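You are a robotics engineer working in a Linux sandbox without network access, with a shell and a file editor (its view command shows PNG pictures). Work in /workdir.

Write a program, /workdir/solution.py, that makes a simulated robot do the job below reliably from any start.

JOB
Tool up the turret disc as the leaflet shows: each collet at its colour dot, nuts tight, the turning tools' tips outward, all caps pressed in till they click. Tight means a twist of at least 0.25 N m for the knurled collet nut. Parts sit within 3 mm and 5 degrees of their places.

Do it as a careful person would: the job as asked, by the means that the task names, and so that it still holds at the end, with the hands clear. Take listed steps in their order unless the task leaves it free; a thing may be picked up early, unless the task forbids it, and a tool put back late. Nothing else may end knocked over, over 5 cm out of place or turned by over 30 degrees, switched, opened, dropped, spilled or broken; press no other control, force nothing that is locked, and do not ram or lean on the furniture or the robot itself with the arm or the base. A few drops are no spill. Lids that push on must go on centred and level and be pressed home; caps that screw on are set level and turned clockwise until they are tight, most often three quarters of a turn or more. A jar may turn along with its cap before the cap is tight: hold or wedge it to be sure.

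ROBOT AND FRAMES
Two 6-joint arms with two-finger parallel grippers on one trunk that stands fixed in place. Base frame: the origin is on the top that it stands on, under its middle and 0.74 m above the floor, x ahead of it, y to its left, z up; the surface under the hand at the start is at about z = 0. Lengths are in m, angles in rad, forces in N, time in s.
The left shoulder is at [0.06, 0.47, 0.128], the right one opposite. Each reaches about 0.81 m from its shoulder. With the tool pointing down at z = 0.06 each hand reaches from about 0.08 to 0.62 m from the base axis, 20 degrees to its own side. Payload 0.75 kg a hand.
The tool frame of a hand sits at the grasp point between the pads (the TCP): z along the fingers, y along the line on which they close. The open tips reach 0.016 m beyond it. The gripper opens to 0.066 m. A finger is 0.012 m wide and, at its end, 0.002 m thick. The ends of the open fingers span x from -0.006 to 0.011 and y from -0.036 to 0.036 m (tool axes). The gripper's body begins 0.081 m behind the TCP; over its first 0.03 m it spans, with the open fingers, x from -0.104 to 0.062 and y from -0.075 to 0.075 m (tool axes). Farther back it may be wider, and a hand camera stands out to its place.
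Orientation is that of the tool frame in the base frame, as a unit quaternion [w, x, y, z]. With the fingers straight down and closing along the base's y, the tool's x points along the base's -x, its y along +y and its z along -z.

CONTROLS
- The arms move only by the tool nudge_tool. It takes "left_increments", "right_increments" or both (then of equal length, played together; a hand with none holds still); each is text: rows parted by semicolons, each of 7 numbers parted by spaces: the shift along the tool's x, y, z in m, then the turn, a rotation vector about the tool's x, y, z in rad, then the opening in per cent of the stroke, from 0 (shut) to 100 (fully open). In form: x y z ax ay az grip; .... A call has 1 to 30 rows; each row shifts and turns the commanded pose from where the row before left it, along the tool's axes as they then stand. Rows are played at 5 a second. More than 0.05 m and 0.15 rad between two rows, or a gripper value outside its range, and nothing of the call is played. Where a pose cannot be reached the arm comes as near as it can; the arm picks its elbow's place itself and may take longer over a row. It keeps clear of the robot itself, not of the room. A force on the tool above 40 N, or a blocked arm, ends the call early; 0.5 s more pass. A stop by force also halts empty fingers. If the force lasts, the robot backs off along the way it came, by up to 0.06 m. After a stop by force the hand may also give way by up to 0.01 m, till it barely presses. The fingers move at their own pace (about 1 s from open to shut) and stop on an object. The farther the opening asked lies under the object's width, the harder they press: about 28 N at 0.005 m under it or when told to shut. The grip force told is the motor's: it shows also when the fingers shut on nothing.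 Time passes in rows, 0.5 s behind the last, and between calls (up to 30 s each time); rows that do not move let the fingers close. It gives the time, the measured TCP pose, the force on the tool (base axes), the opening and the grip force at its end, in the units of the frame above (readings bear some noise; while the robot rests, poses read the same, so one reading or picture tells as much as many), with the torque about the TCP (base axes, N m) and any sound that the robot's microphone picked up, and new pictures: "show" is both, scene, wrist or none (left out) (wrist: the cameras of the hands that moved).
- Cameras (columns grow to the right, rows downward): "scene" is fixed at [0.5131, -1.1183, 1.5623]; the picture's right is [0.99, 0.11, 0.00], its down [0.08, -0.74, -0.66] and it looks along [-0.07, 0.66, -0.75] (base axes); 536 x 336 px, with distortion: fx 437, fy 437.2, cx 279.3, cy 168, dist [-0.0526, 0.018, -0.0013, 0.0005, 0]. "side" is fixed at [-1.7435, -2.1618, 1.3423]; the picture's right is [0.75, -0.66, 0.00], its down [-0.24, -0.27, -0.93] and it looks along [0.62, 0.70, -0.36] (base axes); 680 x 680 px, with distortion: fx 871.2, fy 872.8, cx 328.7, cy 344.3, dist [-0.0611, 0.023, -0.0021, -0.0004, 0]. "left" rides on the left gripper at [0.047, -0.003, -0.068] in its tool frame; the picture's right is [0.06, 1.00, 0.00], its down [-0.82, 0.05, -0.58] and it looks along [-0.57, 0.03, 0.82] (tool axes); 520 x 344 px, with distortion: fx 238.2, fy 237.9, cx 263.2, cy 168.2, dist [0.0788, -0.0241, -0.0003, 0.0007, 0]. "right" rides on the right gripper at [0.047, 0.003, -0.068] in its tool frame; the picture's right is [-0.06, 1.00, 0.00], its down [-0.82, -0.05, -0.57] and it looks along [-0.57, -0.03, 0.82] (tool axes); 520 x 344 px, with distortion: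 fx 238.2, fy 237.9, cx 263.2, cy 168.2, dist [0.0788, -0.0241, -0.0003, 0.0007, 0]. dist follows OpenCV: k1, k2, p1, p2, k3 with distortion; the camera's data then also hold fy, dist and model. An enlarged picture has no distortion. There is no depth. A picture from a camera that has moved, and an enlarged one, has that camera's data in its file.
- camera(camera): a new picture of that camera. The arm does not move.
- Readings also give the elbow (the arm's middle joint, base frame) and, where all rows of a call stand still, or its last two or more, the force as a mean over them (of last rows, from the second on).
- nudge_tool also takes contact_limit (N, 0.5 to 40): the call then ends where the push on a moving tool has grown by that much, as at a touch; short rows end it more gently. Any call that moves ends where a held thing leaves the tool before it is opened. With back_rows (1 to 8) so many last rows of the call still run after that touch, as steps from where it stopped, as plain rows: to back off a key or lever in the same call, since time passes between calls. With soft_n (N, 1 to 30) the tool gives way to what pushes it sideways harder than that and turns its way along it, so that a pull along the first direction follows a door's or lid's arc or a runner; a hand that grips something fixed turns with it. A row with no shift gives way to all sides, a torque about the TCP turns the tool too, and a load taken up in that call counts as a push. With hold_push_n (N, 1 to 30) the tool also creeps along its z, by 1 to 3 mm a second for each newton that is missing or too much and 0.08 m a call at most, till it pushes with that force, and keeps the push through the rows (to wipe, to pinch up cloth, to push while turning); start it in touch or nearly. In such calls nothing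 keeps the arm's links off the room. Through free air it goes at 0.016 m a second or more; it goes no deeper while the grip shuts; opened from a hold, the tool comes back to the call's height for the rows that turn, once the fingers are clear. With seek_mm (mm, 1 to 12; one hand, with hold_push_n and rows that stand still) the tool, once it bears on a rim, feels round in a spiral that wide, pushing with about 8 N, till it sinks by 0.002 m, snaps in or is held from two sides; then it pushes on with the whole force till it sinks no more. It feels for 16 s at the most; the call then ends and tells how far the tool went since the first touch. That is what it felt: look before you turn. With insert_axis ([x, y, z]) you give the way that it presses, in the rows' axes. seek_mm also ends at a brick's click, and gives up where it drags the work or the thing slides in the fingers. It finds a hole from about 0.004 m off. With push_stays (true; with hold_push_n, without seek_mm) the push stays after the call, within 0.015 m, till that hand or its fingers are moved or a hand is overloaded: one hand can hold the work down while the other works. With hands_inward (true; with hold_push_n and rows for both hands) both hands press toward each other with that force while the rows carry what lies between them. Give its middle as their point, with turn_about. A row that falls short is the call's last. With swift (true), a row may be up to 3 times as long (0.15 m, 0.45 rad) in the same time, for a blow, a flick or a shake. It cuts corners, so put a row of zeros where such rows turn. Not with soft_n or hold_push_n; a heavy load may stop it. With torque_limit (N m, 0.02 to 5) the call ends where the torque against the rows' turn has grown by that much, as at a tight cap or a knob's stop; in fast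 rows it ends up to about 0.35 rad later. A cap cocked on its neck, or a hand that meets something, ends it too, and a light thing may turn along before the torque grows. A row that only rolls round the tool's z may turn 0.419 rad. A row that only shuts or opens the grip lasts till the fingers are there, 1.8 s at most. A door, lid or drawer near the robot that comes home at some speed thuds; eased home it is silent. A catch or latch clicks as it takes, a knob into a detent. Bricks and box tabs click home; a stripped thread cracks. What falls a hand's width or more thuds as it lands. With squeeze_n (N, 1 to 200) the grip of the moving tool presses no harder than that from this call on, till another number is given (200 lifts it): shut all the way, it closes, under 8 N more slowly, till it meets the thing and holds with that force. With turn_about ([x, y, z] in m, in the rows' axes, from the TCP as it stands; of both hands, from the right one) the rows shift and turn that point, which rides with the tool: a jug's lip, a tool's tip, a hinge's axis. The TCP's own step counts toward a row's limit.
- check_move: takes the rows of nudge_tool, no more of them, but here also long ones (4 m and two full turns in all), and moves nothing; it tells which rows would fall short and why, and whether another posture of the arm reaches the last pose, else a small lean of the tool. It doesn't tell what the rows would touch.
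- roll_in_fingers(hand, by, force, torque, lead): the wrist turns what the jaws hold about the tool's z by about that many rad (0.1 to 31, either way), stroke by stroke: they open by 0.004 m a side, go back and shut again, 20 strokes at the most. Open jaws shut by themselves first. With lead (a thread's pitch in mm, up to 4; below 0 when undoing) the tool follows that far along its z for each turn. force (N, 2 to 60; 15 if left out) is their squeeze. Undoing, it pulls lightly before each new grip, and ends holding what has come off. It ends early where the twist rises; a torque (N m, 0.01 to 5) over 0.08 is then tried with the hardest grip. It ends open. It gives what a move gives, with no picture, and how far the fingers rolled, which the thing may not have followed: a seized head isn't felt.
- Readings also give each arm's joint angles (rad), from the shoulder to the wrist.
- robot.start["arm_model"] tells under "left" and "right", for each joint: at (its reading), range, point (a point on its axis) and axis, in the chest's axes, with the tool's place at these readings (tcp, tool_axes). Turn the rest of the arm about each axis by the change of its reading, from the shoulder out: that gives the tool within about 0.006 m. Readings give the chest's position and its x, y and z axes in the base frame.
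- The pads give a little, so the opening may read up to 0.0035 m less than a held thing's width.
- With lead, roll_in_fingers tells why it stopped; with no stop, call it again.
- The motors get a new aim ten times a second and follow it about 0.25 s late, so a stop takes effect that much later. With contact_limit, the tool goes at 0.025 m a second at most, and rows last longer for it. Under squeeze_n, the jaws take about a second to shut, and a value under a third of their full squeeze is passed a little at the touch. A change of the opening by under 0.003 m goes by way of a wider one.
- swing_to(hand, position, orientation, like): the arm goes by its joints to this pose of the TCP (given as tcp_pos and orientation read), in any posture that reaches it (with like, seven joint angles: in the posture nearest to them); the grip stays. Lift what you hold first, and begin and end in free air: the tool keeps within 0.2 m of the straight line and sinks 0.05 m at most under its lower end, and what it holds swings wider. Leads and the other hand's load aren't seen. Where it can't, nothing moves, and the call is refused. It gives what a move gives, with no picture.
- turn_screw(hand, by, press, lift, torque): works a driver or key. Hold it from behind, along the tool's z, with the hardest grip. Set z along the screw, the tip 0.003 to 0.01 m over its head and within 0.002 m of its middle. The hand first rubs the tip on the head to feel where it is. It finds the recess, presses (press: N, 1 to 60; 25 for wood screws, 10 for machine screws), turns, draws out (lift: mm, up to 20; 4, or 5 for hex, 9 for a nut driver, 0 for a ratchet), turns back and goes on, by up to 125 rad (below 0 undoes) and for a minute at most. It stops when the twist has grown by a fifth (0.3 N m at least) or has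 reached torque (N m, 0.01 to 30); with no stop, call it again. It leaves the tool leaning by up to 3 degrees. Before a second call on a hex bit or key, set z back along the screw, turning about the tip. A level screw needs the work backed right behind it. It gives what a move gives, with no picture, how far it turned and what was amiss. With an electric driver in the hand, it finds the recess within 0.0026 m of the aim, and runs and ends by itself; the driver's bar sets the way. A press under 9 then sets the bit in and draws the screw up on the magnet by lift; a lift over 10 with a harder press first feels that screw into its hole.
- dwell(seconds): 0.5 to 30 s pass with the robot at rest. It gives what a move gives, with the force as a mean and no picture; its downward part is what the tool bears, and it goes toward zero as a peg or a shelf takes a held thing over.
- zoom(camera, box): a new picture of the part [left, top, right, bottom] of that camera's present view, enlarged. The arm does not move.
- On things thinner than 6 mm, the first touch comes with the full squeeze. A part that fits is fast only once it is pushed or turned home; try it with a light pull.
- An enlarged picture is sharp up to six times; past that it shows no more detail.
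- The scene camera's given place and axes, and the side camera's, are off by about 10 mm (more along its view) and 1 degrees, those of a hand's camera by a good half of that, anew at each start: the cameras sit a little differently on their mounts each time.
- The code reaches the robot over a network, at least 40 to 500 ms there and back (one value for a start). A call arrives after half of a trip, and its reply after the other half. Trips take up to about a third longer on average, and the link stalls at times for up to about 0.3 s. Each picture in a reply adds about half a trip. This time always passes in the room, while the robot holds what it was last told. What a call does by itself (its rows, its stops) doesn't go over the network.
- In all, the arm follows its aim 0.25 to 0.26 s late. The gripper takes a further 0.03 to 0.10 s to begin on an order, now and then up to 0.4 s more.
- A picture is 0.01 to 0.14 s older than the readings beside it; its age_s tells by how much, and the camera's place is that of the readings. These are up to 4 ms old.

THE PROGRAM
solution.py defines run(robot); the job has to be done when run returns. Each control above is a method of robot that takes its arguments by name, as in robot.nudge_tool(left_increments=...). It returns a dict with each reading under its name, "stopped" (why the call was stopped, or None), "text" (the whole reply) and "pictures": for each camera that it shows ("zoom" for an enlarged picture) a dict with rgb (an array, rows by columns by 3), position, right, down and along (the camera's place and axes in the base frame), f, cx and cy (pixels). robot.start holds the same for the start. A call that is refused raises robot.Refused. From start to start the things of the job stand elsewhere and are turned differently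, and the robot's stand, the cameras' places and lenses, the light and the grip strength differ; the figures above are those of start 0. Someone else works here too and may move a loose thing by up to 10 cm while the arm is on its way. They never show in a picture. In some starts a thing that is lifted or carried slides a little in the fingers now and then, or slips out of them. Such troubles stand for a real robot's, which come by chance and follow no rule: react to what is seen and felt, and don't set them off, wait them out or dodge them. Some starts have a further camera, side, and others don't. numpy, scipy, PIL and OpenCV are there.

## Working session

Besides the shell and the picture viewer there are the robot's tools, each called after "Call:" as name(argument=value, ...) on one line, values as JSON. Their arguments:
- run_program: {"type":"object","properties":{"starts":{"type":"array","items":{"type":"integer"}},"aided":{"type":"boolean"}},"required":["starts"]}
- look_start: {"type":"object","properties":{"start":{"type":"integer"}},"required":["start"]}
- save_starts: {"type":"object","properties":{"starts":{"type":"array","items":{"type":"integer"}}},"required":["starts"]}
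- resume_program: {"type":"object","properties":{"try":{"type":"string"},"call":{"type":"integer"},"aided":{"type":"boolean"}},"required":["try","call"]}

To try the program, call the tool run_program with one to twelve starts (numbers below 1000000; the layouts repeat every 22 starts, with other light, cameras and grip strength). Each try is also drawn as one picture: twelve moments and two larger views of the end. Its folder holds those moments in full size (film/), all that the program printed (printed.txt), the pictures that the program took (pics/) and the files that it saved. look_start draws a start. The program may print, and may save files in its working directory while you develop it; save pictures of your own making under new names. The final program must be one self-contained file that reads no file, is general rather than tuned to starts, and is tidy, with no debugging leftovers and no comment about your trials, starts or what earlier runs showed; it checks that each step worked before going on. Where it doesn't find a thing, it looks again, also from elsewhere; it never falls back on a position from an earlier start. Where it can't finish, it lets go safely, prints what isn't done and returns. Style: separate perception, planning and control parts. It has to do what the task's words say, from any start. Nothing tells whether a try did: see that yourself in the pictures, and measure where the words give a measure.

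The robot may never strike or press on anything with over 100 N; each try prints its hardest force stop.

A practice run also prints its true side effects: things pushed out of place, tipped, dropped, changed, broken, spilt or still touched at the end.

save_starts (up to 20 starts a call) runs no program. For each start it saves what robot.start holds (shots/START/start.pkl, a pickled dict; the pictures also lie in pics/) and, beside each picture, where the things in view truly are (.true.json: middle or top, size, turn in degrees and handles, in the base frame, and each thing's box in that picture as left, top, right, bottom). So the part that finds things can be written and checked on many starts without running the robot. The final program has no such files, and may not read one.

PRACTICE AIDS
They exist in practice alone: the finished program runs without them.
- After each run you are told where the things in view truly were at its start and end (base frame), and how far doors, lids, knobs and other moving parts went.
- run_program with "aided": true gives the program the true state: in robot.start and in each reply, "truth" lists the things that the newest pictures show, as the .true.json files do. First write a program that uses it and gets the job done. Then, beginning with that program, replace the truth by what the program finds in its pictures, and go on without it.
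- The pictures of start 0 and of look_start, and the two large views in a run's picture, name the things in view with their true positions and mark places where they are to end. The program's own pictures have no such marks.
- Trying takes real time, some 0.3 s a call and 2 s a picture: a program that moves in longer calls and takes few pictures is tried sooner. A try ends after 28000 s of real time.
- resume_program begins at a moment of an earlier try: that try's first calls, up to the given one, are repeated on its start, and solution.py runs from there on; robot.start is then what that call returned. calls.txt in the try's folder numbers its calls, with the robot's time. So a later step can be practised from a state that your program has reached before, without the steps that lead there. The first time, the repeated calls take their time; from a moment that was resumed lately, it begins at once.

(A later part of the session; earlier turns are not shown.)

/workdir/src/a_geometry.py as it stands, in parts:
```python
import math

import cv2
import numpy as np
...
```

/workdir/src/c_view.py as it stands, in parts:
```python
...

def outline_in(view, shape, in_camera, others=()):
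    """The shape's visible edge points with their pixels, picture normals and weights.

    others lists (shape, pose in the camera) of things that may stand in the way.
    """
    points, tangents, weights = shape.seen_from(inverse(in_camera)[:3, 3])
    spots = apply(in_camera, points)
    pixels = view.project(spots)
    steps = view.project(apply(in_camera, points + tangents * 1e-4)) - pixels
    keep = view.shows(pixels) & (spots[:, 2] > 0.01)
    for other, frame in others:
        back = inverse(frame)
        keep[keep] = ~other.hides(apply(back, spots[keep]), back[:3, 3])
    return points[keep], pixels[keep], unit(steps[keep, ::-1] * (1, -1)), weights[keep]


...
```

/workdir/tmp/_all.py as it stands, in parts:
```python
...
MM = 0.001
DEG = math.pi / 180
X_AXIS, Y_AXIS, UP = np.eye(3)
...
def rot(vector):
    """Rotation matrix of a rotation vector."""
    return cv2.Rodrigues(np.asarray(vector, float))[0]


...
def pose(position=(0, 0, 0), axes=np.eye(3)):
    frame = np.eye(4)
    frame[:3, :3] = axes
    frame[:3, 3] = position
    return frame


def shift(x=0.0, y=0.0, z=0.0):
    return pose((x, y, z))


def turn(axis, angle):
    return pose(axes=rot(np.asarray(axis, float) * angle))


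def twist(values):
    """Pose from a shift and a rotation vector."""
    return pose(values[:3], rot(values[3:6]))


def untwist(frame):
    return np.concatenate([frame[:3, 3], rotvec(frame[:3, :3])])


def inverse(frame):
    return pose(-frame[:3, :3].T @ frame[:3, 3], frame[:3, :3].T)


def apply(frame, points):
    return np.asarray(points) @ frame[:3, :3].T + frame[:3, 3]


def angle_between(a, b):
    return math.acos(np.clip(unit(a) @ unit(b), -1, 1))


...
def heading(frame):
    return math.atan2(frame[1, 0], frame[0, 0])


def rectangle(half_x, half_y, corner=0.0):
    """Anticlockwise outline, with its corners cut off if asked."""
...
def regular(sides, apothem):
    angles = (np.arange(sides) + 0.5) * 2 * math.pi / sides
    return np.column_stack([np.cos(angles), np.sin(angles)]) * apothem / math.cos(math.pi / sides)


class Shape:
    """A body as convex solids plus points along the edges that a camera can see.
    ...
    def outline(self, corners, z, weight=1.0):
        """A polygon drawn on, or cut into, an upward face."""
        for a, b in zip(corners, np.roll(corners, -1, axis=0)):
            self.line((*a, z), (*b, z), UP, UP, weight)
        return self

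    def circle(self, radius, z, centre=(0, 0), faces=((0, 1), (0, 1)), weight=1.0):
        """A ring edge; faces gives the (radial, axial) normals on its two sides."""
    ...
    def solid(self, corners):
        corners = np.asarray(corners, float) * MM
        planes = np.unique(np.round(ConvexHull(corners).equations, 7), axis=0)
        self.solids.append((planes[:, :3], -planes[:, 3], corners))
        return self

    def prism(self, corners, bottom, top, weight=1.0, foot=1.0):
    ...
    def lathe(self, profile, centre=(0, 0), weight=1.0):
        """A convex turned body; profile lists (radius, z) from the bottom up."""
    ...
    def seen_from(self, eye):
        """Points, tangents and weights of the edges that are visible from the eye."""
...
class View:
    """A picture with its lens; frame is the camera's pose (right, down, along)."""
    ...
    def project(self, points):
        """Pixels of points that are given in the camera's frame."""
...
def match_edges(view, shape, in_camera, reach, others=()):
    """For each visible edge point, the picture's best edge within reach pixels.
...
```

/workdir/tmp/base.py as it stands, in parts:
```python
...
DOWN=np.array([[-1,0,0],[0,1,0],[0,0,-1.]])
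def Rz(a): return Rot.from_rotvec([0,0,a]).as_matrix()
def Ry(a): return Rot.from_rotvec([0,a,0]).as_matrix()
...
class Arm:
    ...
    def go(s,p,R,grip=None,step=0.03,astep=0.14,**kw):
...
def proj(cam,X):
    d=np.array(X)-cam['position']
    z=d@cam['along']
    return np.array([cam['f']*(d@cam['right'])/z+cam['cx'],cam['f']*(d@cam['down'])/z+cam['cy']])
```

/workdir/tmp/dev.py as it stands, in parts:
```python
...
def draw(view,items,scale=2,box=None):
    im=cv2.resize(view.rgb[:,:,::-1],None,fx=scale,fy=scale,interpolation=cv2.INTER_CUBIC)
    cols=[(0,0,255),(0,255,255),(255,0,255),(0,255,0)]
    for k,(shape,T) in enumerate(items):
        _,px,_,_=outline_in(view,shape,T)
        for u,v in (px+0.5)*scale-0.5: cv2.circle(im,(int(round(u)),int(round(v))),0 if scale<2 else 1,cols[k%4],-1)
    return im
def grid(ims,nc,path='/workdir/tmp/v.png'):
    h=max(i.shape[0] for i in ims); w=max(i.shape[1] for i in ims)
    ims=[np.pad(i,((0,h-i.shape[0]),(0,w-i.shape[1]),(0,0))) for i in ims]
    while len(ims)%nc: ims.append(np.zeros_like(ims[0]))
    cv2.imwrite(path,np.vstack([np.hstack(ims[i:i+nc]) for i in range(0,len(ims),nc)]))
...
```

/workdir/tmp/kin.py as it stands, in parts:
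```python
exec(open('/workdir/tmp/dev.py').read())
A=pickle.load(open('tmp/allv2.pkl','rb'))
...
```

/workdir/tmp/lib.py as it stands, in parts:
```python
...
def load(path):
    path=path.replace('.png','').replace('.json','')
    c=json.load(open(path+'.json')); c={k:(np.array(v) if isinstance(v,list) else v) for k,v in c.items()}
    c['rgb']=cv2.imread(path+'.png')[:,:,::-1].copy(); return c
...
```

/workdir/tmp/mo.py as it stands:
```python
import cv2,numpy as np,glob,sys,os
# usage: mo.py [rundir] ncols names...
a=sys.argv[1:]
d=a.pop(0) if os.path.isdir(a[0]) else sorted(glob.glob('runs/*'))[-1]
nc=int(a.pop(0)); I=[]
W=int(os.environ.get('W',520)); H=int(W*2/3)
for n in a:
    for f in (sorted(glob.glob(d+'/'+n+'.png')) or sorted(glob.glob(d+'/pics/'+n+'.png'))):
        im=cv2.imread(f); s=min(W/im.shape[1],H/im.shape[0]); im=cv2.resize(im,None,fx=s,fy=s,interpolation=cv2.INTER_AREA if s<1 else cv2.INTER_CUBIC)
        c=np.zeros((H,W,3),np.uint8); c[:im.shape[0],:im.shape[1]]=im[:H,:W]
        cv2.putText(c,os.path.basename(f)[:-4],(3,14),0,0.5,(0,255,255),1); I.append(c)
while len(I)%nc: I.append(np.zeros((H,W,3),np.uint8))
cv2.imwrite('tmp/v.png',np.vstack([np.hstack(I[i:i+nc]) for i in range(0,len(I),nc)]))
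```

```bash
cd /workdir
cat tmp/base.py > solution.py; cat >> solution.py <<'E'
import pickle
def run(robot):
    L=Arm(robot,'left'); R=Arm(robot,'right')
    R.go([0.2,-0.35,0.3],DOWN)
    data=[]
    def look(A,name,aim,yaw,pitch,dist,w):
        aim=np.array(aim); Rm=Rz(np.radians(yaw))@Ry(np.radians(-pitch))@DOWN
        p=aim-Rm@np.array([-0.2,0,0.98])*dist-Rm@np.array([0.047,0,-0.068])
        sh=np.array([0.06,0.47 if A.side=='left' else -0.47,0.128])
        if np.linalg.norm(p-0.2*Rm[:,2]-sh)>0.595 or p[2]<0.105: print('skip',name,yaw,pitch); return
        if np.linalg.norm(p-A.p)>0.12 : A.go(A.p+[0,0,0.04],A.R,step=0.045)
        A.go(p,Rm,step=0.045)
        r=robot.nudge_tool(**{A.side+'_increments':'0 0 0 0 0 0 100'},show='wrist'); cam=r['pictures'][A.side]
        z=None
        if w:
            u,v=proj(cam,aim); h=w*2/3; u=min(max(u,w),520-w); v=min(max(v,h),344-h)
            z=robot.zoom(camera=A.side,box=[int(u-w),int(v-h),int(u+w),int(v+h)])['pictures']['zoom']
        data.append(dict(name=name,aim=aim,side=A.side,cam=cam,zoom=z,r={k:v for k,v in r.items() if k!='pictures'}))
    for yaw,pitch in((0,-10),(-60,10),(-120,25),(60,20),(20,35)): look(L,'holders',[0.22,0.25,0.035],yaw,pitch,0.2,110)
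    for yaw,pitch in((-90,-10),(-90,35),(-130,45)): look(L,'cap',[0.126,0.239,0.012],yaw,pitch,0.2,50)
    for yaw,pitch in((-40,-10),(0,25),(-80,25),(-30,45)): look(L,'turning',[0.532,0.228,0.037],yaw,pitch,0.2,80)
    for yaw,pitch in((0,-10),(-60,10),(40,10),(0,25)): look(L,'plate',[0.42,0.37,0.035],yaw,pitch,0.3,0)
    for yaw,pitch in((0,-10),(-30,45),(20,50)): look(L,'orange',[0.455,0.30,0.04],yaw,pitch,0.2,60)
    for yaw,pitch in((0,-10),(-40,30)): look(L,'hole',[0.37,0.196,0.057],yaw,pitch,0.14,50)
    for yaw,pitch in((0,-10),(-40,30)): look(L,'centre',[0.37,0.094,0.065],yaw,pitch,0.15,70)
    for A in(L,R):
        if A is L: A.go([0.47,0.14,0.17],Ry(-0.6)@DOWN)
        else: L.go([0.25,0.45,0.3],DOWN); A.go([0.38,-0.05,0.2],Rz(0.3)@Ry(-0.6)@DOWN)
        for g in(100,60,25,0,100):
            A.grip=g; r=robot.nudge_tool(**{A.side+'_increments':';'.join(['0 0 0 0 0 0 %d'%g]*2)},show='wrist')
            z=robot.zoom(camera=A.side,box=[160,70,380,215])['pictures']['zoom']
            data.append(dict(name='fingers',side=A.side,cam=r['pictures'][A.side],zoom=z,r={k:v for k,v in r.items() if k!='pictures'}))
    for yaw,pitch in((0,-10),(60,10),(-40,10),(0,25)): look(R,'rack',[0.42,-0.194,0.035],yaw,pitch,0.3,0)
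    for yaw,pitch in((0,-10),(30,40)): look(R,'red',[0.386,-0.119,0.045],yaw,pitch,0.17,60)
    for yaw,pitch in((0,-10),(30,40)): look(R,'green',[0.386,-0.269,0.045],yaw,pitch,0.17,60)
    for yaw,pitch in((0,-10),(20,45),(70,35)): look(R,'drills',[0.452,-0.146,0.055],yaw,pitch,0.2,100)
    for yaw,pitch in((0,-10),(0,45),(70,35),(100,40),(-60,30)): look(R,'tools',[0.45,-0.266,0.055],yaw,pitch,0.19,80)
    for yaw,pitch in((30,-10),(60,45)): look(R,'nut',[0.293,-0.125,0.013],yaw,pitch,0.2,55)
    pickle.dump(data,open('parts.pkl','wb'))
E
```

```text
(no output)
```

Call:
run_program(starts=[44])

```text
start 44: the program ran to its end; ended at 228 s after 141 calls; force stops 0; side effects: none; picture: runs/010_start44/film.png
truly, at the start (base frame, m): collet holder middle [0.351, 0.59, 0.037], turned -6.0 degrees; red collet middle [0.386, -0.119, 0.038], turned -90.0 degrees; gold spot drill middle [0.452, -0.098, 0.037], turned -90.0 degrees; collet holder middle [0.215, 0.288, 0.023], turned 144.0 degrees; yellow collet middle [0.386, -0.194, 0.038], turned -90.0 degrees; black twist drill middle [0.452, -0.146, 0.042], turned -90.0 degrees; collet holder middle [0.226, 0.214, 0.037], turned -161.0 degrees; green collet middle [0.386, -0.269, 0.038], turned -90.0 degrees; silver reamer middle [0.452, -0.194, 0.041], turned -90.0 degrees; turning holder middle [0.626, 0.483, 0.037], turned 120.0 degrees; black facing tool middle [0.443, -0.242, 0.039], turned -90.0 degrees; turning holder middle [0.532, 0.228, 0.037], turned -162.0 degrees; silver threading tool middle [0.444, -0.29, 0.039], turned -90.0 degrees; knurled collet nut middle [0.208, 0.031, 0.013], turned -90.0 degrees; knurled collet nut middle [0.293, -0.125, 0.013], turned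 59.0 degrees; knurled collet nut middle [0.248, -0.215, 0.013], turned 95.0 degrees
truly, at the end (base frame, m): collet holder middle [0.351, 0.59, 0.037], turned -6.0 degrees; red collet middle [0.386, -0.119, 0.038], turned -90.0 degrees; gold spot drill middle [0.452, -0.098, 0.037], turned -90.0 degrees; collet holder middle [0.215, 0.288, 0.023], turned 144.0 degrees; yellow collet middle [0.386, -0.194, 0.038], turned -90.0 degrees; black twist drill middle [0.452, -0.146, 0.042], turned -90.0 degrees; collet holder middle [0.226, 0.214, 0.037], turned -161.0 degrees; green collet middle [0.386, -0.269, 0.038], turned -90.0 degrees; silver reamer middle [0.452, -0.194, 0.041], turned -90.0 degrees; turning holder middle [0.626, 0.483, 0.037], turned 120.0 degrees; black facing tool middle [0.443, -0.242, 0.039], turned -90.0 degrees; turning holder middle [0.532, 0.228, 0.037], turned -162.0 degrees; silver threading tool middle [0.444, -0.29, 0.039], turned -90.0 degrees; knurled collet nut middle [0.208, 0.031, 0.013], turned -90.0 degrees; knurled collet nut middle [0.293, -0.125, 0.013], turned 59.0 degrees; knurled collet nut middle [0.248, -0.215, 0.013], turned 95.0 degrees
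skip turning -40 -10
skip rack 0 -10
skip drills 0 -10
```

```bash
cd /workdir; cp $(ls -d runs/*start44 | tail -1)/parts.pkl tmp/parts.pkl; cat > tmp/x.py <<'E'
exec(open('/workdir/tmp/dev.py').read())
D=pickle.load(open('tmp/parts.pkl','rb')); ims=[]
for i,d in enumerate(D):
    im=cv2.resize((d['zoom'] or d['cam'])['rgb'][:,:,::-1],(222,148),interpolation=cv2.INTER_AREA); cv2.putText(im,str(i),(3,14),0,0.5,(0,255,255),1); ims.append(im)
grid(ims,7)
E
python3 tmp/x.py
```

```text
(no output)
```

View /workdir/tmp/v.png

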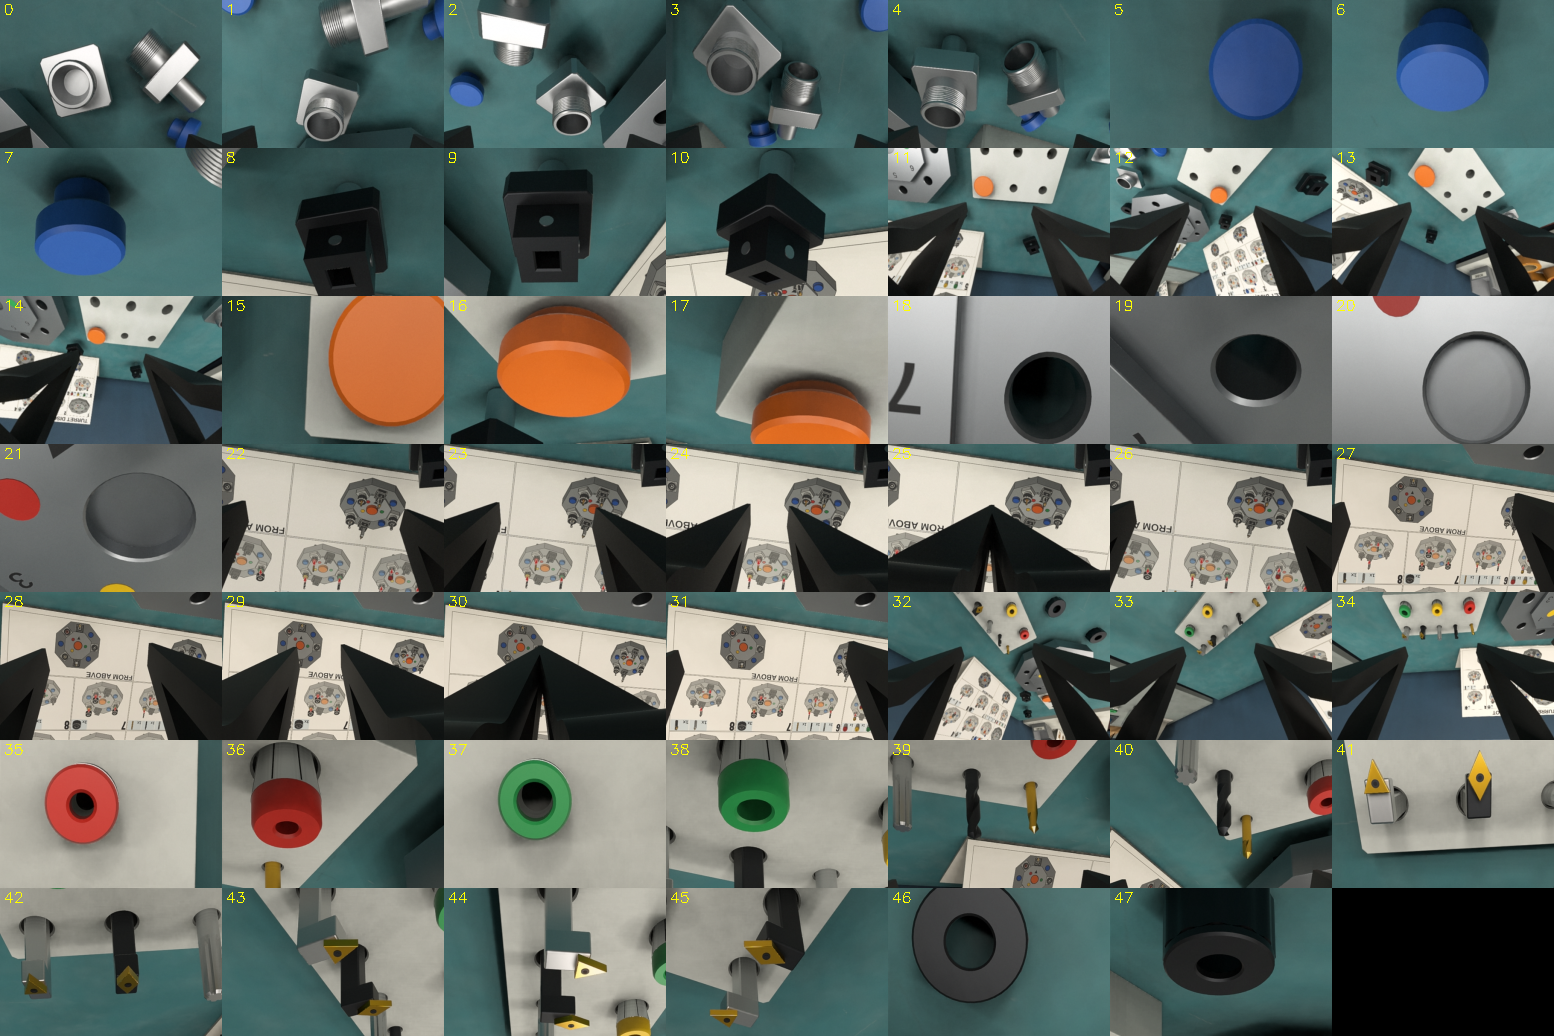

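```bash
cd /workdir; ls src tmp; cat > tmp/x.py <<'E'
exec(open('/workdir/tmp/dev.py').read())
D=pickle.load(open('tmp/parts.pkl','rb')); ims=[]
for i in (0,4,7,9,41,44):
    d=D[i]; im=(d['zoom'] or d['cam'])['rgb'][:,:,::-1].copy()
    im=(255*(im/255.)**0.7).astype(np.uint8); cv2.putText(im,str(i),(3,14),0,0.5,(0,255,255),1); ims.append(im)
grid(ims,3)
E
python3 tmp/x.py
```

```text
src:
a_geometry.py
c_view.py

tmp:
_all.py
allv.pkl
allv2.pkl
base.py
dev.py
discfit.py
discfit2.py
kin.py
lay.py
lib.py
m0.png
m1.png
mo.py
mont.py
parts.pkl
rect.py
v.png
x.py
```

View /workdir/tmp/v.png

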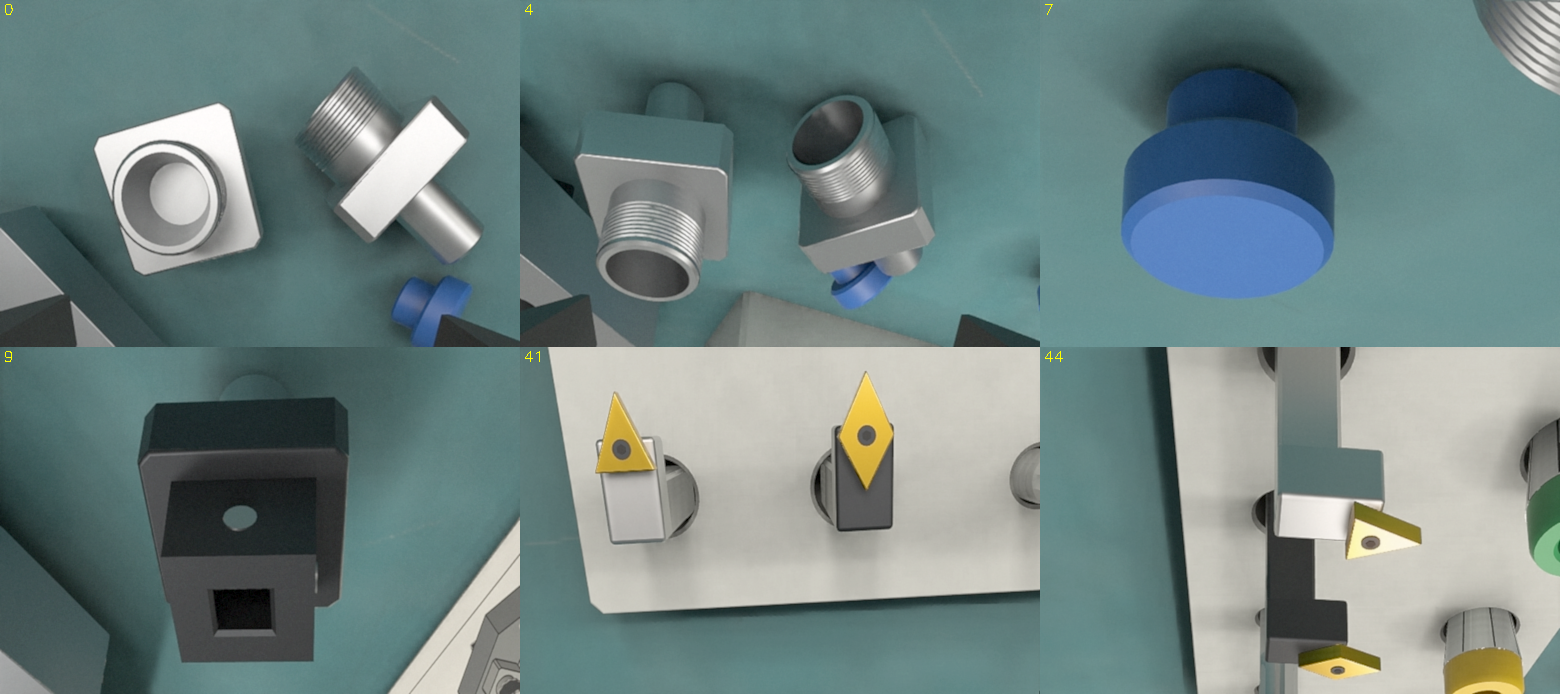

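```bash
cd /workdir; cat > src/b_kinematics.py <<'E'
# =============================================================================
# Geometry: the arms
# =============================================================================

class Chain:
    """One arm's kinematics, and the calibration that turns readings into true poses."""

    # Joint offsets, joint sag per N m, then the camera's shift and turn on its mount.
    ERROR_SPREAD = np.array([2 * DEG, 1 * DEG, 1 * DEG, 3 * DEG, 3 * DEG, 3 * DEG]
                            + [0.001 * DEG, 0.05 * DEG, 0.1 * DEG, 0.3 * DEG, 0.3 * DEG, 0.3 * DEG]
                            + [5 * MM, 5 * MM, 9 * MM, 1 * DEG, 1 * DEG, 1 * DEG])

    def __init__(self, start, side):
        model = start["arm_model"][side]
        joints = [0, 1, 3, 4, 5, 6]
        points = np.array(model["point"])[joints] + start["chest position"]
        mirror = math.copysign(1, model["axis"][0][2])
        self.side = side
        self.signs = np.array([mirror, 1, 1, mirror, 1, mirror])
        self.limits = np.sort(np.array(model["range"])[joints] * self.signs[:, None], axis=1)
        self.shoulder = points[1]
        self.upper = np.linalg.norm(points[2] - points[1])
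        self.fore = np.linalg.norm(points[4] - points[2])
        self.hand = np.linalg.norm(np.add(model["tcp"], start["chest position"]) - points[4])
        elbow = points[2] - points[1]
        outward = rot(UP * mirror * model["at"][0]) @ X_AXIS
        self.crank = math.atan2(elbow @ outward, elbow[2]) - model["at"][1]
        self.mount = inverse(self.read_tool(start)) @ View(start["pictures"][side]).frame
        self.errors = np.zeros(18)

    def read_tool(self, reply):
        w, x, y, z = reply[self.side + "_orientation"]
        return pose(reply[self.side + "_tcp_pos"], Rotation.from_quat([x, y, z, w]).as_matrix())

    def read_joints(self, reply):
        return np.delete(reply[self.side + "_joint angles"], 2) * self.signs

    def links(self, q):
        """A point on each joint's axis, the axes, and the tool's pose."""
        yawed = rot(UP * q[0])
        elbow = self.shoulder + yawed @ rot(Y_AXIS * (q[1] + self.crank))[:, 2] * self.upper
        fore = yawed @ rot(Y_AXIS * (q[1] + q[2]))
        wrist = elbow + fore[:, 2] * self.fore
        rolled = fore @ rot(UP * q[3])
        tool = rolled @ rot(Y_AXIS * q[4]) @ rot(UP * q[5])
        points = np.array([self.shoulder, self.shoulder, elbow, wrist, wrist, wrist])
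        axes = np.array([UP, yawed[:, 1], yawed[:, 1], fore[:, 2], rolled[:, 1], tool[:, 2]])
        return points, axes, pose(wrist + tool[:, 2] * self.hand, tool)

    def stretch(self, tool):
        """How far the wrist is from the shoulder, as a share of the straight arm."""
        return np.linalg.norm(tool[:3, 3] - tool[:3, 2] * self.hand - self.shoulder) / (self.upper + self.fore)

    def joints_for(self, tool):
        """Joint angles for a pose, elbow up and wrist unflipped; the nearest if out of reach."""
        x, y, z = tool[:3, 3] - tool[:3, 2] * self.hand - self.shoulder
        span = min(math.sqrt(x * x + y * y + z * z), self.upper + self.fore - 1e-6)
        slope = math.atan2(math.hypot(x, y), z)
        cosine = (span ** 2 + self.upper ** 2 - self.fore ** 2) / (2 * span * self.upper)
        upper = slope - math.acos(np.clip(cosine, -1, 1))
        fore = slope + math.asin(np.clip(self.upper / self.fore * math.sin(slope - upper), -1, 1))
        yaw = math.atan2(y, x)
        wrist = (rot(UP * yaw) @ rot(Y_AXIS * fore)).T @ tool[:3, :3]
        return np.array([yaw, upper - self.crank, fore - upper + self.crank,
                         math.atan2(wrist[1, 2], wrist[0, 2]), math.acos(np.clip(wrist[2, 2], -1, 1)),
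                         math.atan2(wrist[2, 1], -wrist[2, 0])])

    def correction(self, q, errors):
        """The motion, in the base frame, from the pose that is read to the true one."""
        points, axes, tool = self.links(q)
        shoulder, elbow, wrist = points[1:4]
        centres = np.array([shoulder, 0.4 * shoulder + 0.6 * elbow, 0.65 * elbow + 0.35 * wrist,
                            0.15 * elbow + 0.85 * wrist, 0.75 * wrist + 0.25 * tool[:3, 3],
                            apply(tool, (-0.01, 0, -0.09))])
        weights = np.array([0, 7.7, 3.1, 4.0, 2.0, 6.4])
        carried = np.cumsum(weights[::-1])[::-1, None]
        moments = np.cumsum((centres * weights[:, None])[::-1], axis=0)[::-1] - points * carried
        torques = moments[:, 0] * axes[:, 1] - moments[:, 1] * axes[:, 0]
        motion = np.eye(4)
        for point, axis, angle in zip(points, axes, errors[:6] + errors[6:12] * torques):
            turned = rot(axis * angle)
            motion = motion @ pose(point - turned @ point, turned)
        return motion

    def true_tool(self, read, q):
        return self.correction(q, self.errors) @ read

    def true_mount(self):
        return self.mount @ twist(self.errors[12:])

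    def true_camera(self, read, q, errors=None):
        errors = self.errors if errors is None else errors
        return self.correction(q, errors) @ read @ twist(errors[12:])

    def reading_for(self, true):
        """The pose that must be read for the tool to be truly at the given one."""
        read = true
        for _ in range(3):
            read = inverse(self.correction(self.joints_for(read), self.errors)) @ true
        return read
E
cat >> tmp/dev.py <<'E'

def fit_model(fn,par,W,obs,reaches,names,fixed=(),show=True,free_pose=range(6)):
    """shape parameters + one world pose, each view with a small correction of its own"""
    par=np.array(par,float); free=[i for i,n in enumerate(names) if n not in fixed]; fp=list(free_pose)
    for o in obs: o['c']=np.zeros(6)
    for reach in reaches:
        S=fn(*par); Sd=[fn(*(par+1e-3*np.eye(len(par))[i])) for i in free]; n=len(free)+len(fp)
        A=np.diag([30. if reach>4 else 0.5]*len(free)+list(np.array([1e4]*3+[1e3 if reach>4 else 1e2]*3)[fp])); b=np.zeros(n); keep=[]; res=[]
        for o in obs:
            v=o['v']; T=inverse(v.frame)@W@twist(o['c']); P,N,F,w,w0=match_edges(v,S,T,reach)
            if len(P)<10: continue
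            f=lambda T,P:((v.project(apply(T,P))-F)*N).sum(1)
            r=f(T,P); J=np.column_stack([(f(T@twist(e*1e-5),P)-r)/1e-5 for e in np.eye(6)])
            eye=inverse(T)[:3,3]; K=[]
            for s in Sd:
                Q=s.seen_from(eye)[0]; d,i=cKDTree(Q).query(P); K.append(np.where(d<1e-5,(f(T,Q[i])-r)/1e-3,0))
            K=np.column_stack(K+[J[:,fp]]); ww=w/(1+(r/(0.4*reach))**2)**2
            L=np.diag(10/np.array([0.6*MM]*3+[0.1*DEG]*3)**2)
            H=J.T@(J*ww[:,None])+L; Hi=np.linalg.inv(H); C=J.T@(K*ww[:,None]); g=J.T@(ww*r)+L@o['c']
            A+=K.T@(K*ww[:,None])-C.T@Hi@C; b+=K.T@(ww*r)-C.T@Hi@g; keep.append((o,Hi,C,g)); res.append(np.sqrt((ww*r*r).sum()/ww.sum()))
        dp=-np.linalg.solve(A,b); par[free]+=dp[:len(free)]; t=np.zeros(6); t[fp]=dp[len(free):]; W=W@twist(t)
        for o,Hi,C,g in keep: o['c']+=-Hi@(g+C@dp)
    print(fn.__name__,' '.join('%s=%.2f'%(n,p) for n,p in zip(names,par)),'| rms %.2f'%np.mean(res),'at',W[:3,3]*1000,'tilt %.1f'%(angle_between(W[:3,2],UP)/DEG),'yaw %.1f'%(heading(W)/DEG))
    S=fn(*par)
    return par,W,[draw(o['v'],[(S,inverse(o['v'].frame)@W@twist(o['c']))],1) for o in obs]
E
cat > tmp/cal44.py <<'E'
exec(open('/workdir/tmp/dev.py').read())
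A=pickle.load(open('tmp/allv2.pkl','rb')); start=pickle.load(open('shots/0/start.pkl','rb'))
CH={s:Chain(start,s) for s in('left','right')}
for s in CH:
    c=CH[s]; q=c.read_joints(start); print(s,q,c.joints_for(c.read_tool(start)),untwist(inverse(c.links(q)[2])@c.read_tool(start)),c.upper,c.fore,c.hand,c.crank)
B=[a for a in A if a['st']==44 and a['q']>0.44]
for a in B: a['cam']=View(a['d']['cam']).frame; a['qq']=CH[a['side']].read_joints(a['d']['r'])
def res(x):
    W=pose(x[:3])@turn(UP,x[3]); out=[]
    for a in B:
        e=x[5:23] if a['side']=='left' else x[23:]
        Ts=a['T'].copy(); Ts[:3,3]*=x[4]
        out.append(untwist(inverse(W)@CH[a['side']].true_camera(a['cam'],a['qq'],e)@Ts)/([0.3*MM]*3+[0.12*DEG]*3))
    return np.concatenate([np.ravel(out),x[5:]/np.tile(Chain.ERROR_SPREAD,2)])
x=np.zeros(41); x[:5]=.372,.1,.057,3.1,1.07
r=least_squares(res,x,x_scale='jac'); x=r.x
print(x[:3]*1000,x[3]/DEG,x[4],r.fun[:6*len(B)].reshape(-1,6).std(0))
for e in(x[5:23],x[23:]): print(e[:6]/DEG,e[6:12]/DEG,e[12:15]*1000,e[15:]/DEG)
pickle.dump(dict(left=x[5:23],right=x[23:]),open('tmp/err44.pkl','wb'))
E
python3 tmp/cal44.py
cat > tmp/pfit.py <<'E'
exec(open('/workdir/tmp/dev.py').read())
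start=pickle.load(open('shots/0/start.pkl','rb')); E=pickle.load(open('tmp/err44.pkl','rb'))
CH={s:Chain(start,s) for s in E}
for s in E: CH[s].errors=E[s]
D=pickle.load(open('tmp/parts.pkl','rb'))
def V(i,zoom=True):
    d=D[i]; v=View(d['zoom'] if zoom and d['zoom'] else d['cam']); c=CH[d['side']]; v.frame=c.true_camera(v.frame,c.read_joints(d['r']))
    if not (zoom and d['zoom']): v.blocked=cv2.dilate((cv2.GaussianBlur(D[22 if d['side']=='left' else 27]['cam']['rgb'].max(2),(9,9),0)<50).astype(np.uint8),np.ones((9,9)))>0; v.blocked[:110]=False
    return v
def O(*I,zoom=True): return [dict(v=V(i,zoom)) for i in I]
RE=[14,12,10,8,8,6,6,4,4,3,3,2,2,2]
def ch(rs,z1,z2,h,c,rn,top,rb):
    s=Shape(1.5).lathe([(rs,0),(rs,z1)]).prism(rectangle(h,h,c),z1,z2).lathe([(rn,z2),(rn,top)]); return s.circle(rb,top)
def th(rs,z1,z2,h,c,b,top,m):
    s=Shape(1.5).lathe([(rs,0),(rs,z1)]).prism(rectangle(h,h,c),z1,z2).prism(rectangle(b,b),z2,top); return s.outline(rectangle(m,m),top)
def cap(rs,z1,r,top,c):
    return Shape(1.).lathe([(rs,0),(rs,z1)]).lathe([(r,z1),(r,top-c),(r-c,top)])
def nut(r,top,rh): return Shape(1.).lathe([(r,0),(r,top)]).circle(rh,top)
if __name__=='__main__':
    ims=[]
    p,W,im=fit_model(ch,[9,28,46,23,3,16,74,13],pose((.226,.214,0))@turn(UP,-161*DEG),O(0,1,2,3,4),RE,'rs z1 z2 h c rn top rb'.split(),fixed=['top']); ims+=[im[2],im[4]]
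    W0=pose((.215,.288,.023))@turn(UP,54*DEG)@turn(Y_AXIS,-90*DEG)@shift(z=-0.037)
    p,W,im=fit_model(ch,p,W0,O(0,1,2,3,4),RE,'rs z1 z2 h c rn top rb'.split(),fixed=['top']); ims+=[im[0]]
    p,W,im=fit_model(th,[9,28,46,23,3,17,74,7.5],pose((.532,.228,0))@turn(UP,-162*DEG),O(8,9,10),RE,'rs z1 z2 h c b top m'.split(),fixed=['top']); ims+=[im[1]]
    p,W,im=fit_model(cap,[9.5,13,16,24,1.5],pose((.126,.239,0)),O(5,6,7),[25,20]+RE,'rs z1 r top c'.split(),fixed=['top']); ims+=[im[2]]
    p,W,im=fit_model(nut,[21,26,9],pose((.293,-.125,0)),O(46,47),[25,20]+RE,'r top rh'.split(),fixed=['top']); ims+=[im[1]]
    grid(ims,3)
E
python3 tmp/pfit.py
```

```text
left [-0.873  0.079  1.44  -0.     1.639 -0.867] [-0.872  0.08   1.44   0.001  1.639 -0.868] [-0.001  0.     0.    -0.001 -0.001 -0.002] 0.30592695206535825 0.29998623301745037 0.19972929179266619 0.19614262124546164
right [0.909 0.305 1.129 0.002 1.723 0.904] [0.909 0.304 1.131 0.002 1.72  0.903] [-0.    -0.     0.    -0.001 -0.001 -0.001] 0.3058655587018584 0.300056961259025 0.19972536143414535 0.195923228140794
[377.506 101.266  56.684] 180.55206571184934 1.070857342376961 [0.888 0.6   0.851 0.869 1.053 0.659]
[ 1.127 -0.179  0.082 -2.079 -1.407 -0.326] [-0.    -0.003  0.002  0.344  0.307  0.156] [ 1.228  0.324 -8.11 ] [ 0.822 -0.076 -0.325]
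[ 0.265 -0.034  0.102 -0.495 -2.716 -0.945] [0.    0.037 0.029 0.067 0.16  0.076] [ 2.288 -0.336 -1.628] [-0.489  0.24  -0.024]
ch rs=7.73 z1=31.08 z2=47.95 h=21.86 c=1.88 rn=16.31 top=74.00 rb=12.87 | rms 0.52 at [228.081 212.806  -0.815] tilt 0.7 yaw -160.6
ch rs=6.89 z1=31.83 z2=49.37 h=21.47 c=0.11 rn=14.22 top=74.00 rb=14.21 | rms 0.39 at [241.303 319.25   22.537] tilt 91.3 yaw -118.5
th rs=8.35 z1=32.16 z2=49.57 h=23.77 c=2.31 b=16.48 top=74.00 m=7.47 | rms 0.40 at [532.027 227.126  -1.314] tilt 1.1 yaw -160.6
cap rs=9.56 z1=13.75 r=15.31 top=24.00 c=0.09 | rms 0.55 at [128.772 237.641  -1.43 ] tilt 5.0 yaw -0.1
nut r=20.14 top=26.00 rh=8.73 | rms 0.45 at [ 301.396 -124.352   -2.543] tilt 4.0 yaw -0.0
```

View /workdir/tmp/v.png

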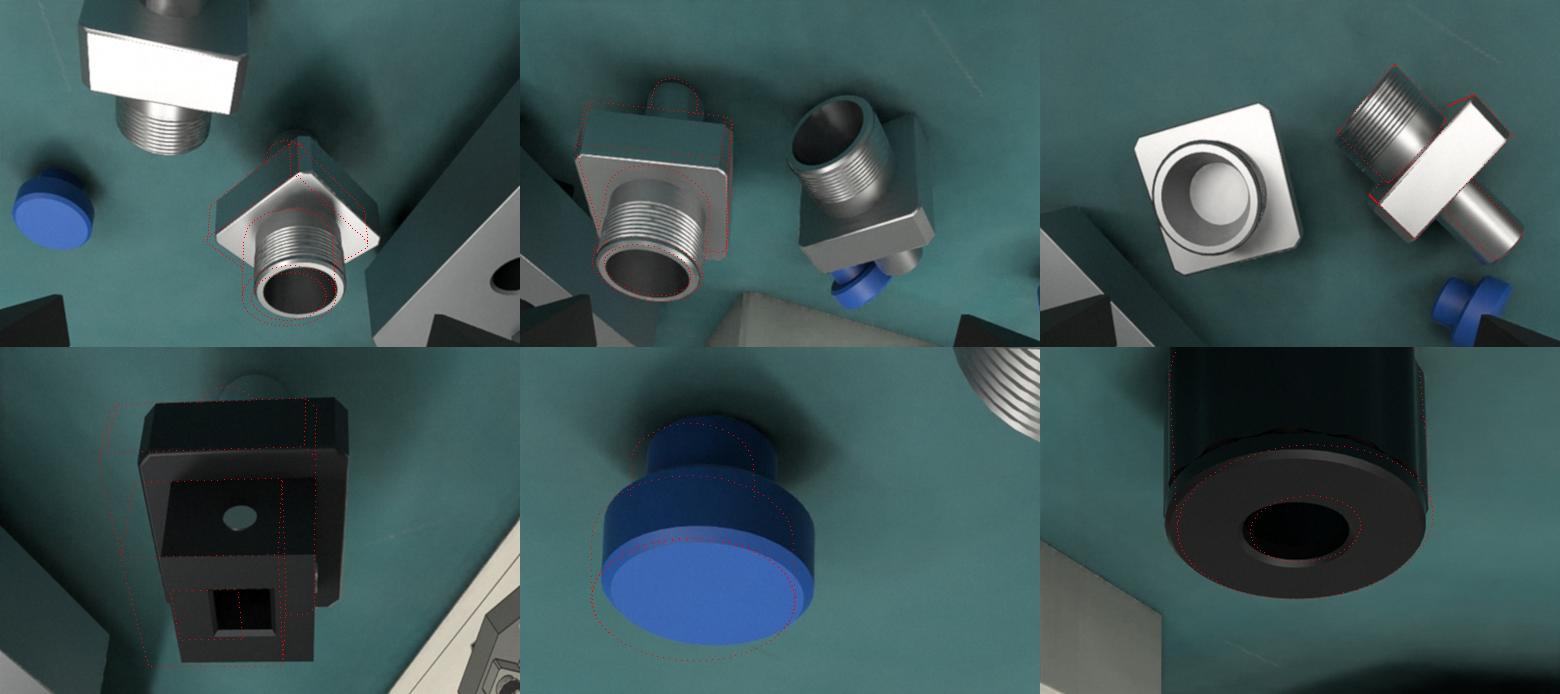

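```bash
cd /workdir; cat > tmp/x.py <<'E'
__name__='x'; exec(open('/workdir/tmp/pfit.py').read())
def disc():
    s=Shape(3.0)
    s.outline(regular(8,133.2),0); s.outline(regular(8,78),8.5)
    for k in range(8):
        a=k*45*DEG; s.circle(9.8,0,(101.7*math.cos(a),101.7*math.sin(a)))
        if k in(1,3,6): s.circle(8.6,8.5,(46*math.cos(a),46*math.sin(a)),weight=2)
    return s.circle(21,8.5).solid([(*c,z) for c in regular(8,78) for z in (0,8.5)])
S=disc(); W=pose((.3775,.1013,.0567))@turn(UP,180.55*DEG); ims=[]
for i in(2,4,9,10,12,19):
    v=V(i,False); T=inverse(v.frame)
    ims.append(draw(v,[(S,T@W),(ch(9,28,46,23,3,16,74,13),T@pose((.226,.214,0))@turn(UP,-161*DEG)),(th(9,28,46,23,3,17,74,7.5),T@pose((.532,.228,0))@turn(UP,-162*DEG))],1))
    d=D[i]; print(i,d['r']['left_joint angles'],untwist(inverse(View(d['cam']).frame)@View(d['zoom'] or d['cam']).frame)*1000)
grid(ims,3)
E
python3 tmp/x.py
```

```text
2 [0.435, -0.314, 0.0, 2.217, 0.452, 1.309, -1.798] [ 0.087  0.066 -0.09  -0.048  0.142  0.265]
4 [1.613, -0.155, 0.0, 2.164, -0.571, 1.424, 2.14] [ 0.004 -0.094  0.034 -0.071 -0.111  0.061]
9 [0.241, 0.38, 0.0, 1.353, 0.426, 1.26, -1.253] [ 0.093  0.101 -0.032 -0.152  0.036  0.175]
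10 [0.435, -0.021, 0.0, 2.15, 0.276, 0.25, -0.328] [-0.046 -0.018 -0.087  0.032 -0.014  0.093]
12 [0.068, -0.127, 0.0, 1.648, 0.157, 1.529, -0.974] [0. 0. 0. 0. 0. 0.]
19 [0.73, -0.099, 0.0, 2.133, -0.024, 0.592, 0.049] [ 0.023 -0.15  -0.084  0.045 -0.02  -0.045]
```

View /workdir/tmp/v.png

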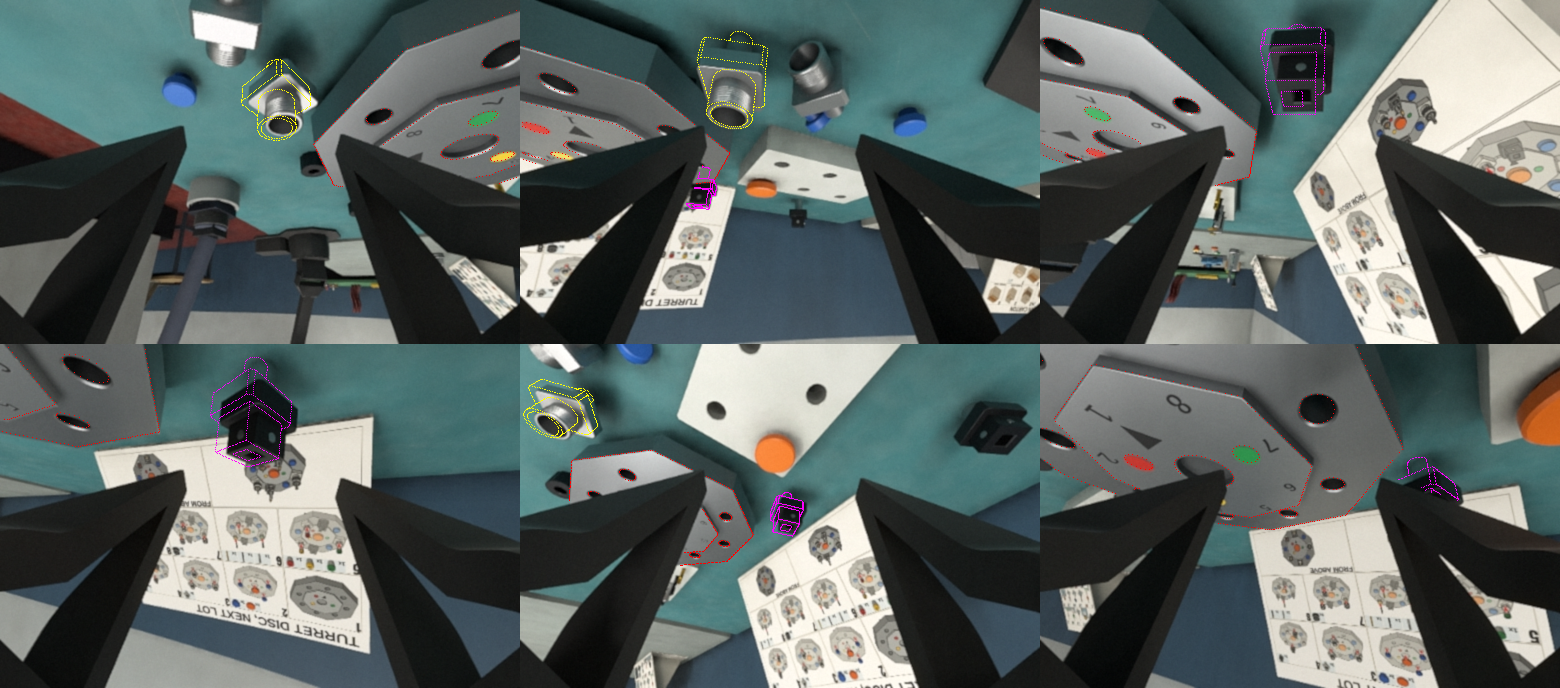

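```bash
cd /workdir; python3 - <<'E'
s=open('src/c_view.py').read()
s=s.replace('''

def outline_in(''','''
    @cached_property
    def edge_maps(self):
        """For each of eight directions, how surely an edge runs that way near each pixel."""
        smooth = cv2.GaussianBlur(self.tones, (0, 0), 0.7)
        dx, dy = cv2.Sobel(smooth, -1, 1, 0) / 8, cv2.Sobel(smooth, -1, 0, 1) / 8
        xx, yy, xy = (dx * dx).sum(2), (dy * dy).sum(2), (dx * dy).sum(2)
        strength = np.sqrt(xx + yy)
        direction = 0.5 * np.arctan2(2 * xy, xx - yy)
        floor = max(0.012, 1.7 * np.median(strength[~self.blocked]))
        quality = np.clip((strength - floor) / (strength + floor), 0, 1) * ~self.blocked
        return np.array([cv2.GaussianBlur(quality * np.cos(direction - k * math.pi / 8) ** 8, (0, 0), 1.0)
                         for k in range(8)], np.float32)

    def best_shift(self, pixels, normals, weights, reach):
        """The whole-pixel shift that lays an outline best on the picture's edges, and its score."""
        reach = int(reach)
        scores = np.zeros((2 * reach + 1, 2 * reach + 1), np.float32)
        bins = np.rint(np.arctan2(normals[:, 1], normals[:, 0]) * 8 / math.pi).astype(int) % 8
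        for (u, v), k, weight in zip(np.rint(pixels).astype(int), bins, weights):
            left, top = max(reach - u, 0), max(reach - v, 0)
            window = self.edge_maps[k, v - reach + top:v + reach + 1, u - reach + left:u + reach + 1]
            scores[top:top + window.shape[0], left:left + window.shape[1]] += weight * window
        row, column = np.unravel_index(np.argmax(scores), scores.shape)
        return np.array([column, row]) - reach, scores.max() / max(weights.sum(), 1e-6)


def outline_in(''')
open('src/c_view.py','w').write(s)
s=open('src/a_geometry.py').read().replace('import math\n','import math\nfrom functools import cached_property\n',1); open('src/a_geometry.py','w').write(s)
s=open('tmp/dev.py').read()
s=s.replace("""    for o in obs: o['c']=np.zeros(6)
""","""    for o in obs: o['c']=np.zeros(6)
    S=fn(*par)
    for rep in range(2):
        A=np.eye(3)*1e-2; b=np.zeros(3)
        for o in obs:
            v=o['v']; T=inverse(v.frame)@W; P,px,N,w=outline_in(v,S,T); z=apply(T,P)[:,2].mean()
            sh,sc=v.best_shift(px,N,w,(0.012 if rep==0 else 0.004)*v.focal[0]/z); M=v.frame[:3,:2]; A+=M@M.T; b+=M@(sh*z/v.focal)
        W=shift(*np.linalg.solve(A,b))@W
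""")
open('tmp/dev.py','w').write(s)
E
sed -i 's/^RE=.*/RE=[8,8,6,6,5,5,4,4,3,3,2,2,2]/; s/\[25,20\]+RE/[12,10]+RE/' tmp/pfit.py; sed -i 's/^for s in E: CH\[s\].errors=E\[s\]/E["left"][0]=0.2*DEG\nfor s in E: CH[s].errors=E[s]/; s/turn(UP,54\*DEG)@turn(Y_AXIS,-90\*DEG)/turn(UP,52*DEG)@turn(Y_AXIS,-90*DEG)/; s/\[9,28,46,23,3,16,74,13\]/[9,30,48,23,3,16,74,13]/; s/\[9,28,46,23,3,17,74,7.5\]/[9,30,48,23,3,16,74,7.5]/' tmp/pfit.py; python3 tmp/pfit.py
```

```text
ch rs=9.10 z1=31.93 z2=49.50 h=22.50 c=2.59 rn=14.97 top=74.00 rb=12.76 | rms 0.31 at [227.883 211.441  -2.158] tilt 0.1 yaw -160.8
ch rs=9.97 z1=32.56 z2=50.16 h=22.88 c=2.62 rn=15.66 top=74.00 rb=12.95 | rms 0.38 at [239.939 316.205  20.872] tilt 90.7 yaw -136.4
th rs=9.44 z1=32.57 z2=49.93 h=22.87 c=2.87 b=15.93 top=74.00 m=7.17 | rms 0.27 at [534.584 223.83   -0.905] tilt 0.2 yaw -162.0
cap rs=9.03 z1=13.50 r=15.97 top=24.00 c=1.50 | rms 0.19 at [128.702 236.627  -2.125] tilt 0.1 yaw 0.0
nut r=20.37 top=26.00 rh=8.37 | rms 0.27 at [ 300.928 -124.215   -2.622] tilt 0.9 yaw -0.0
```

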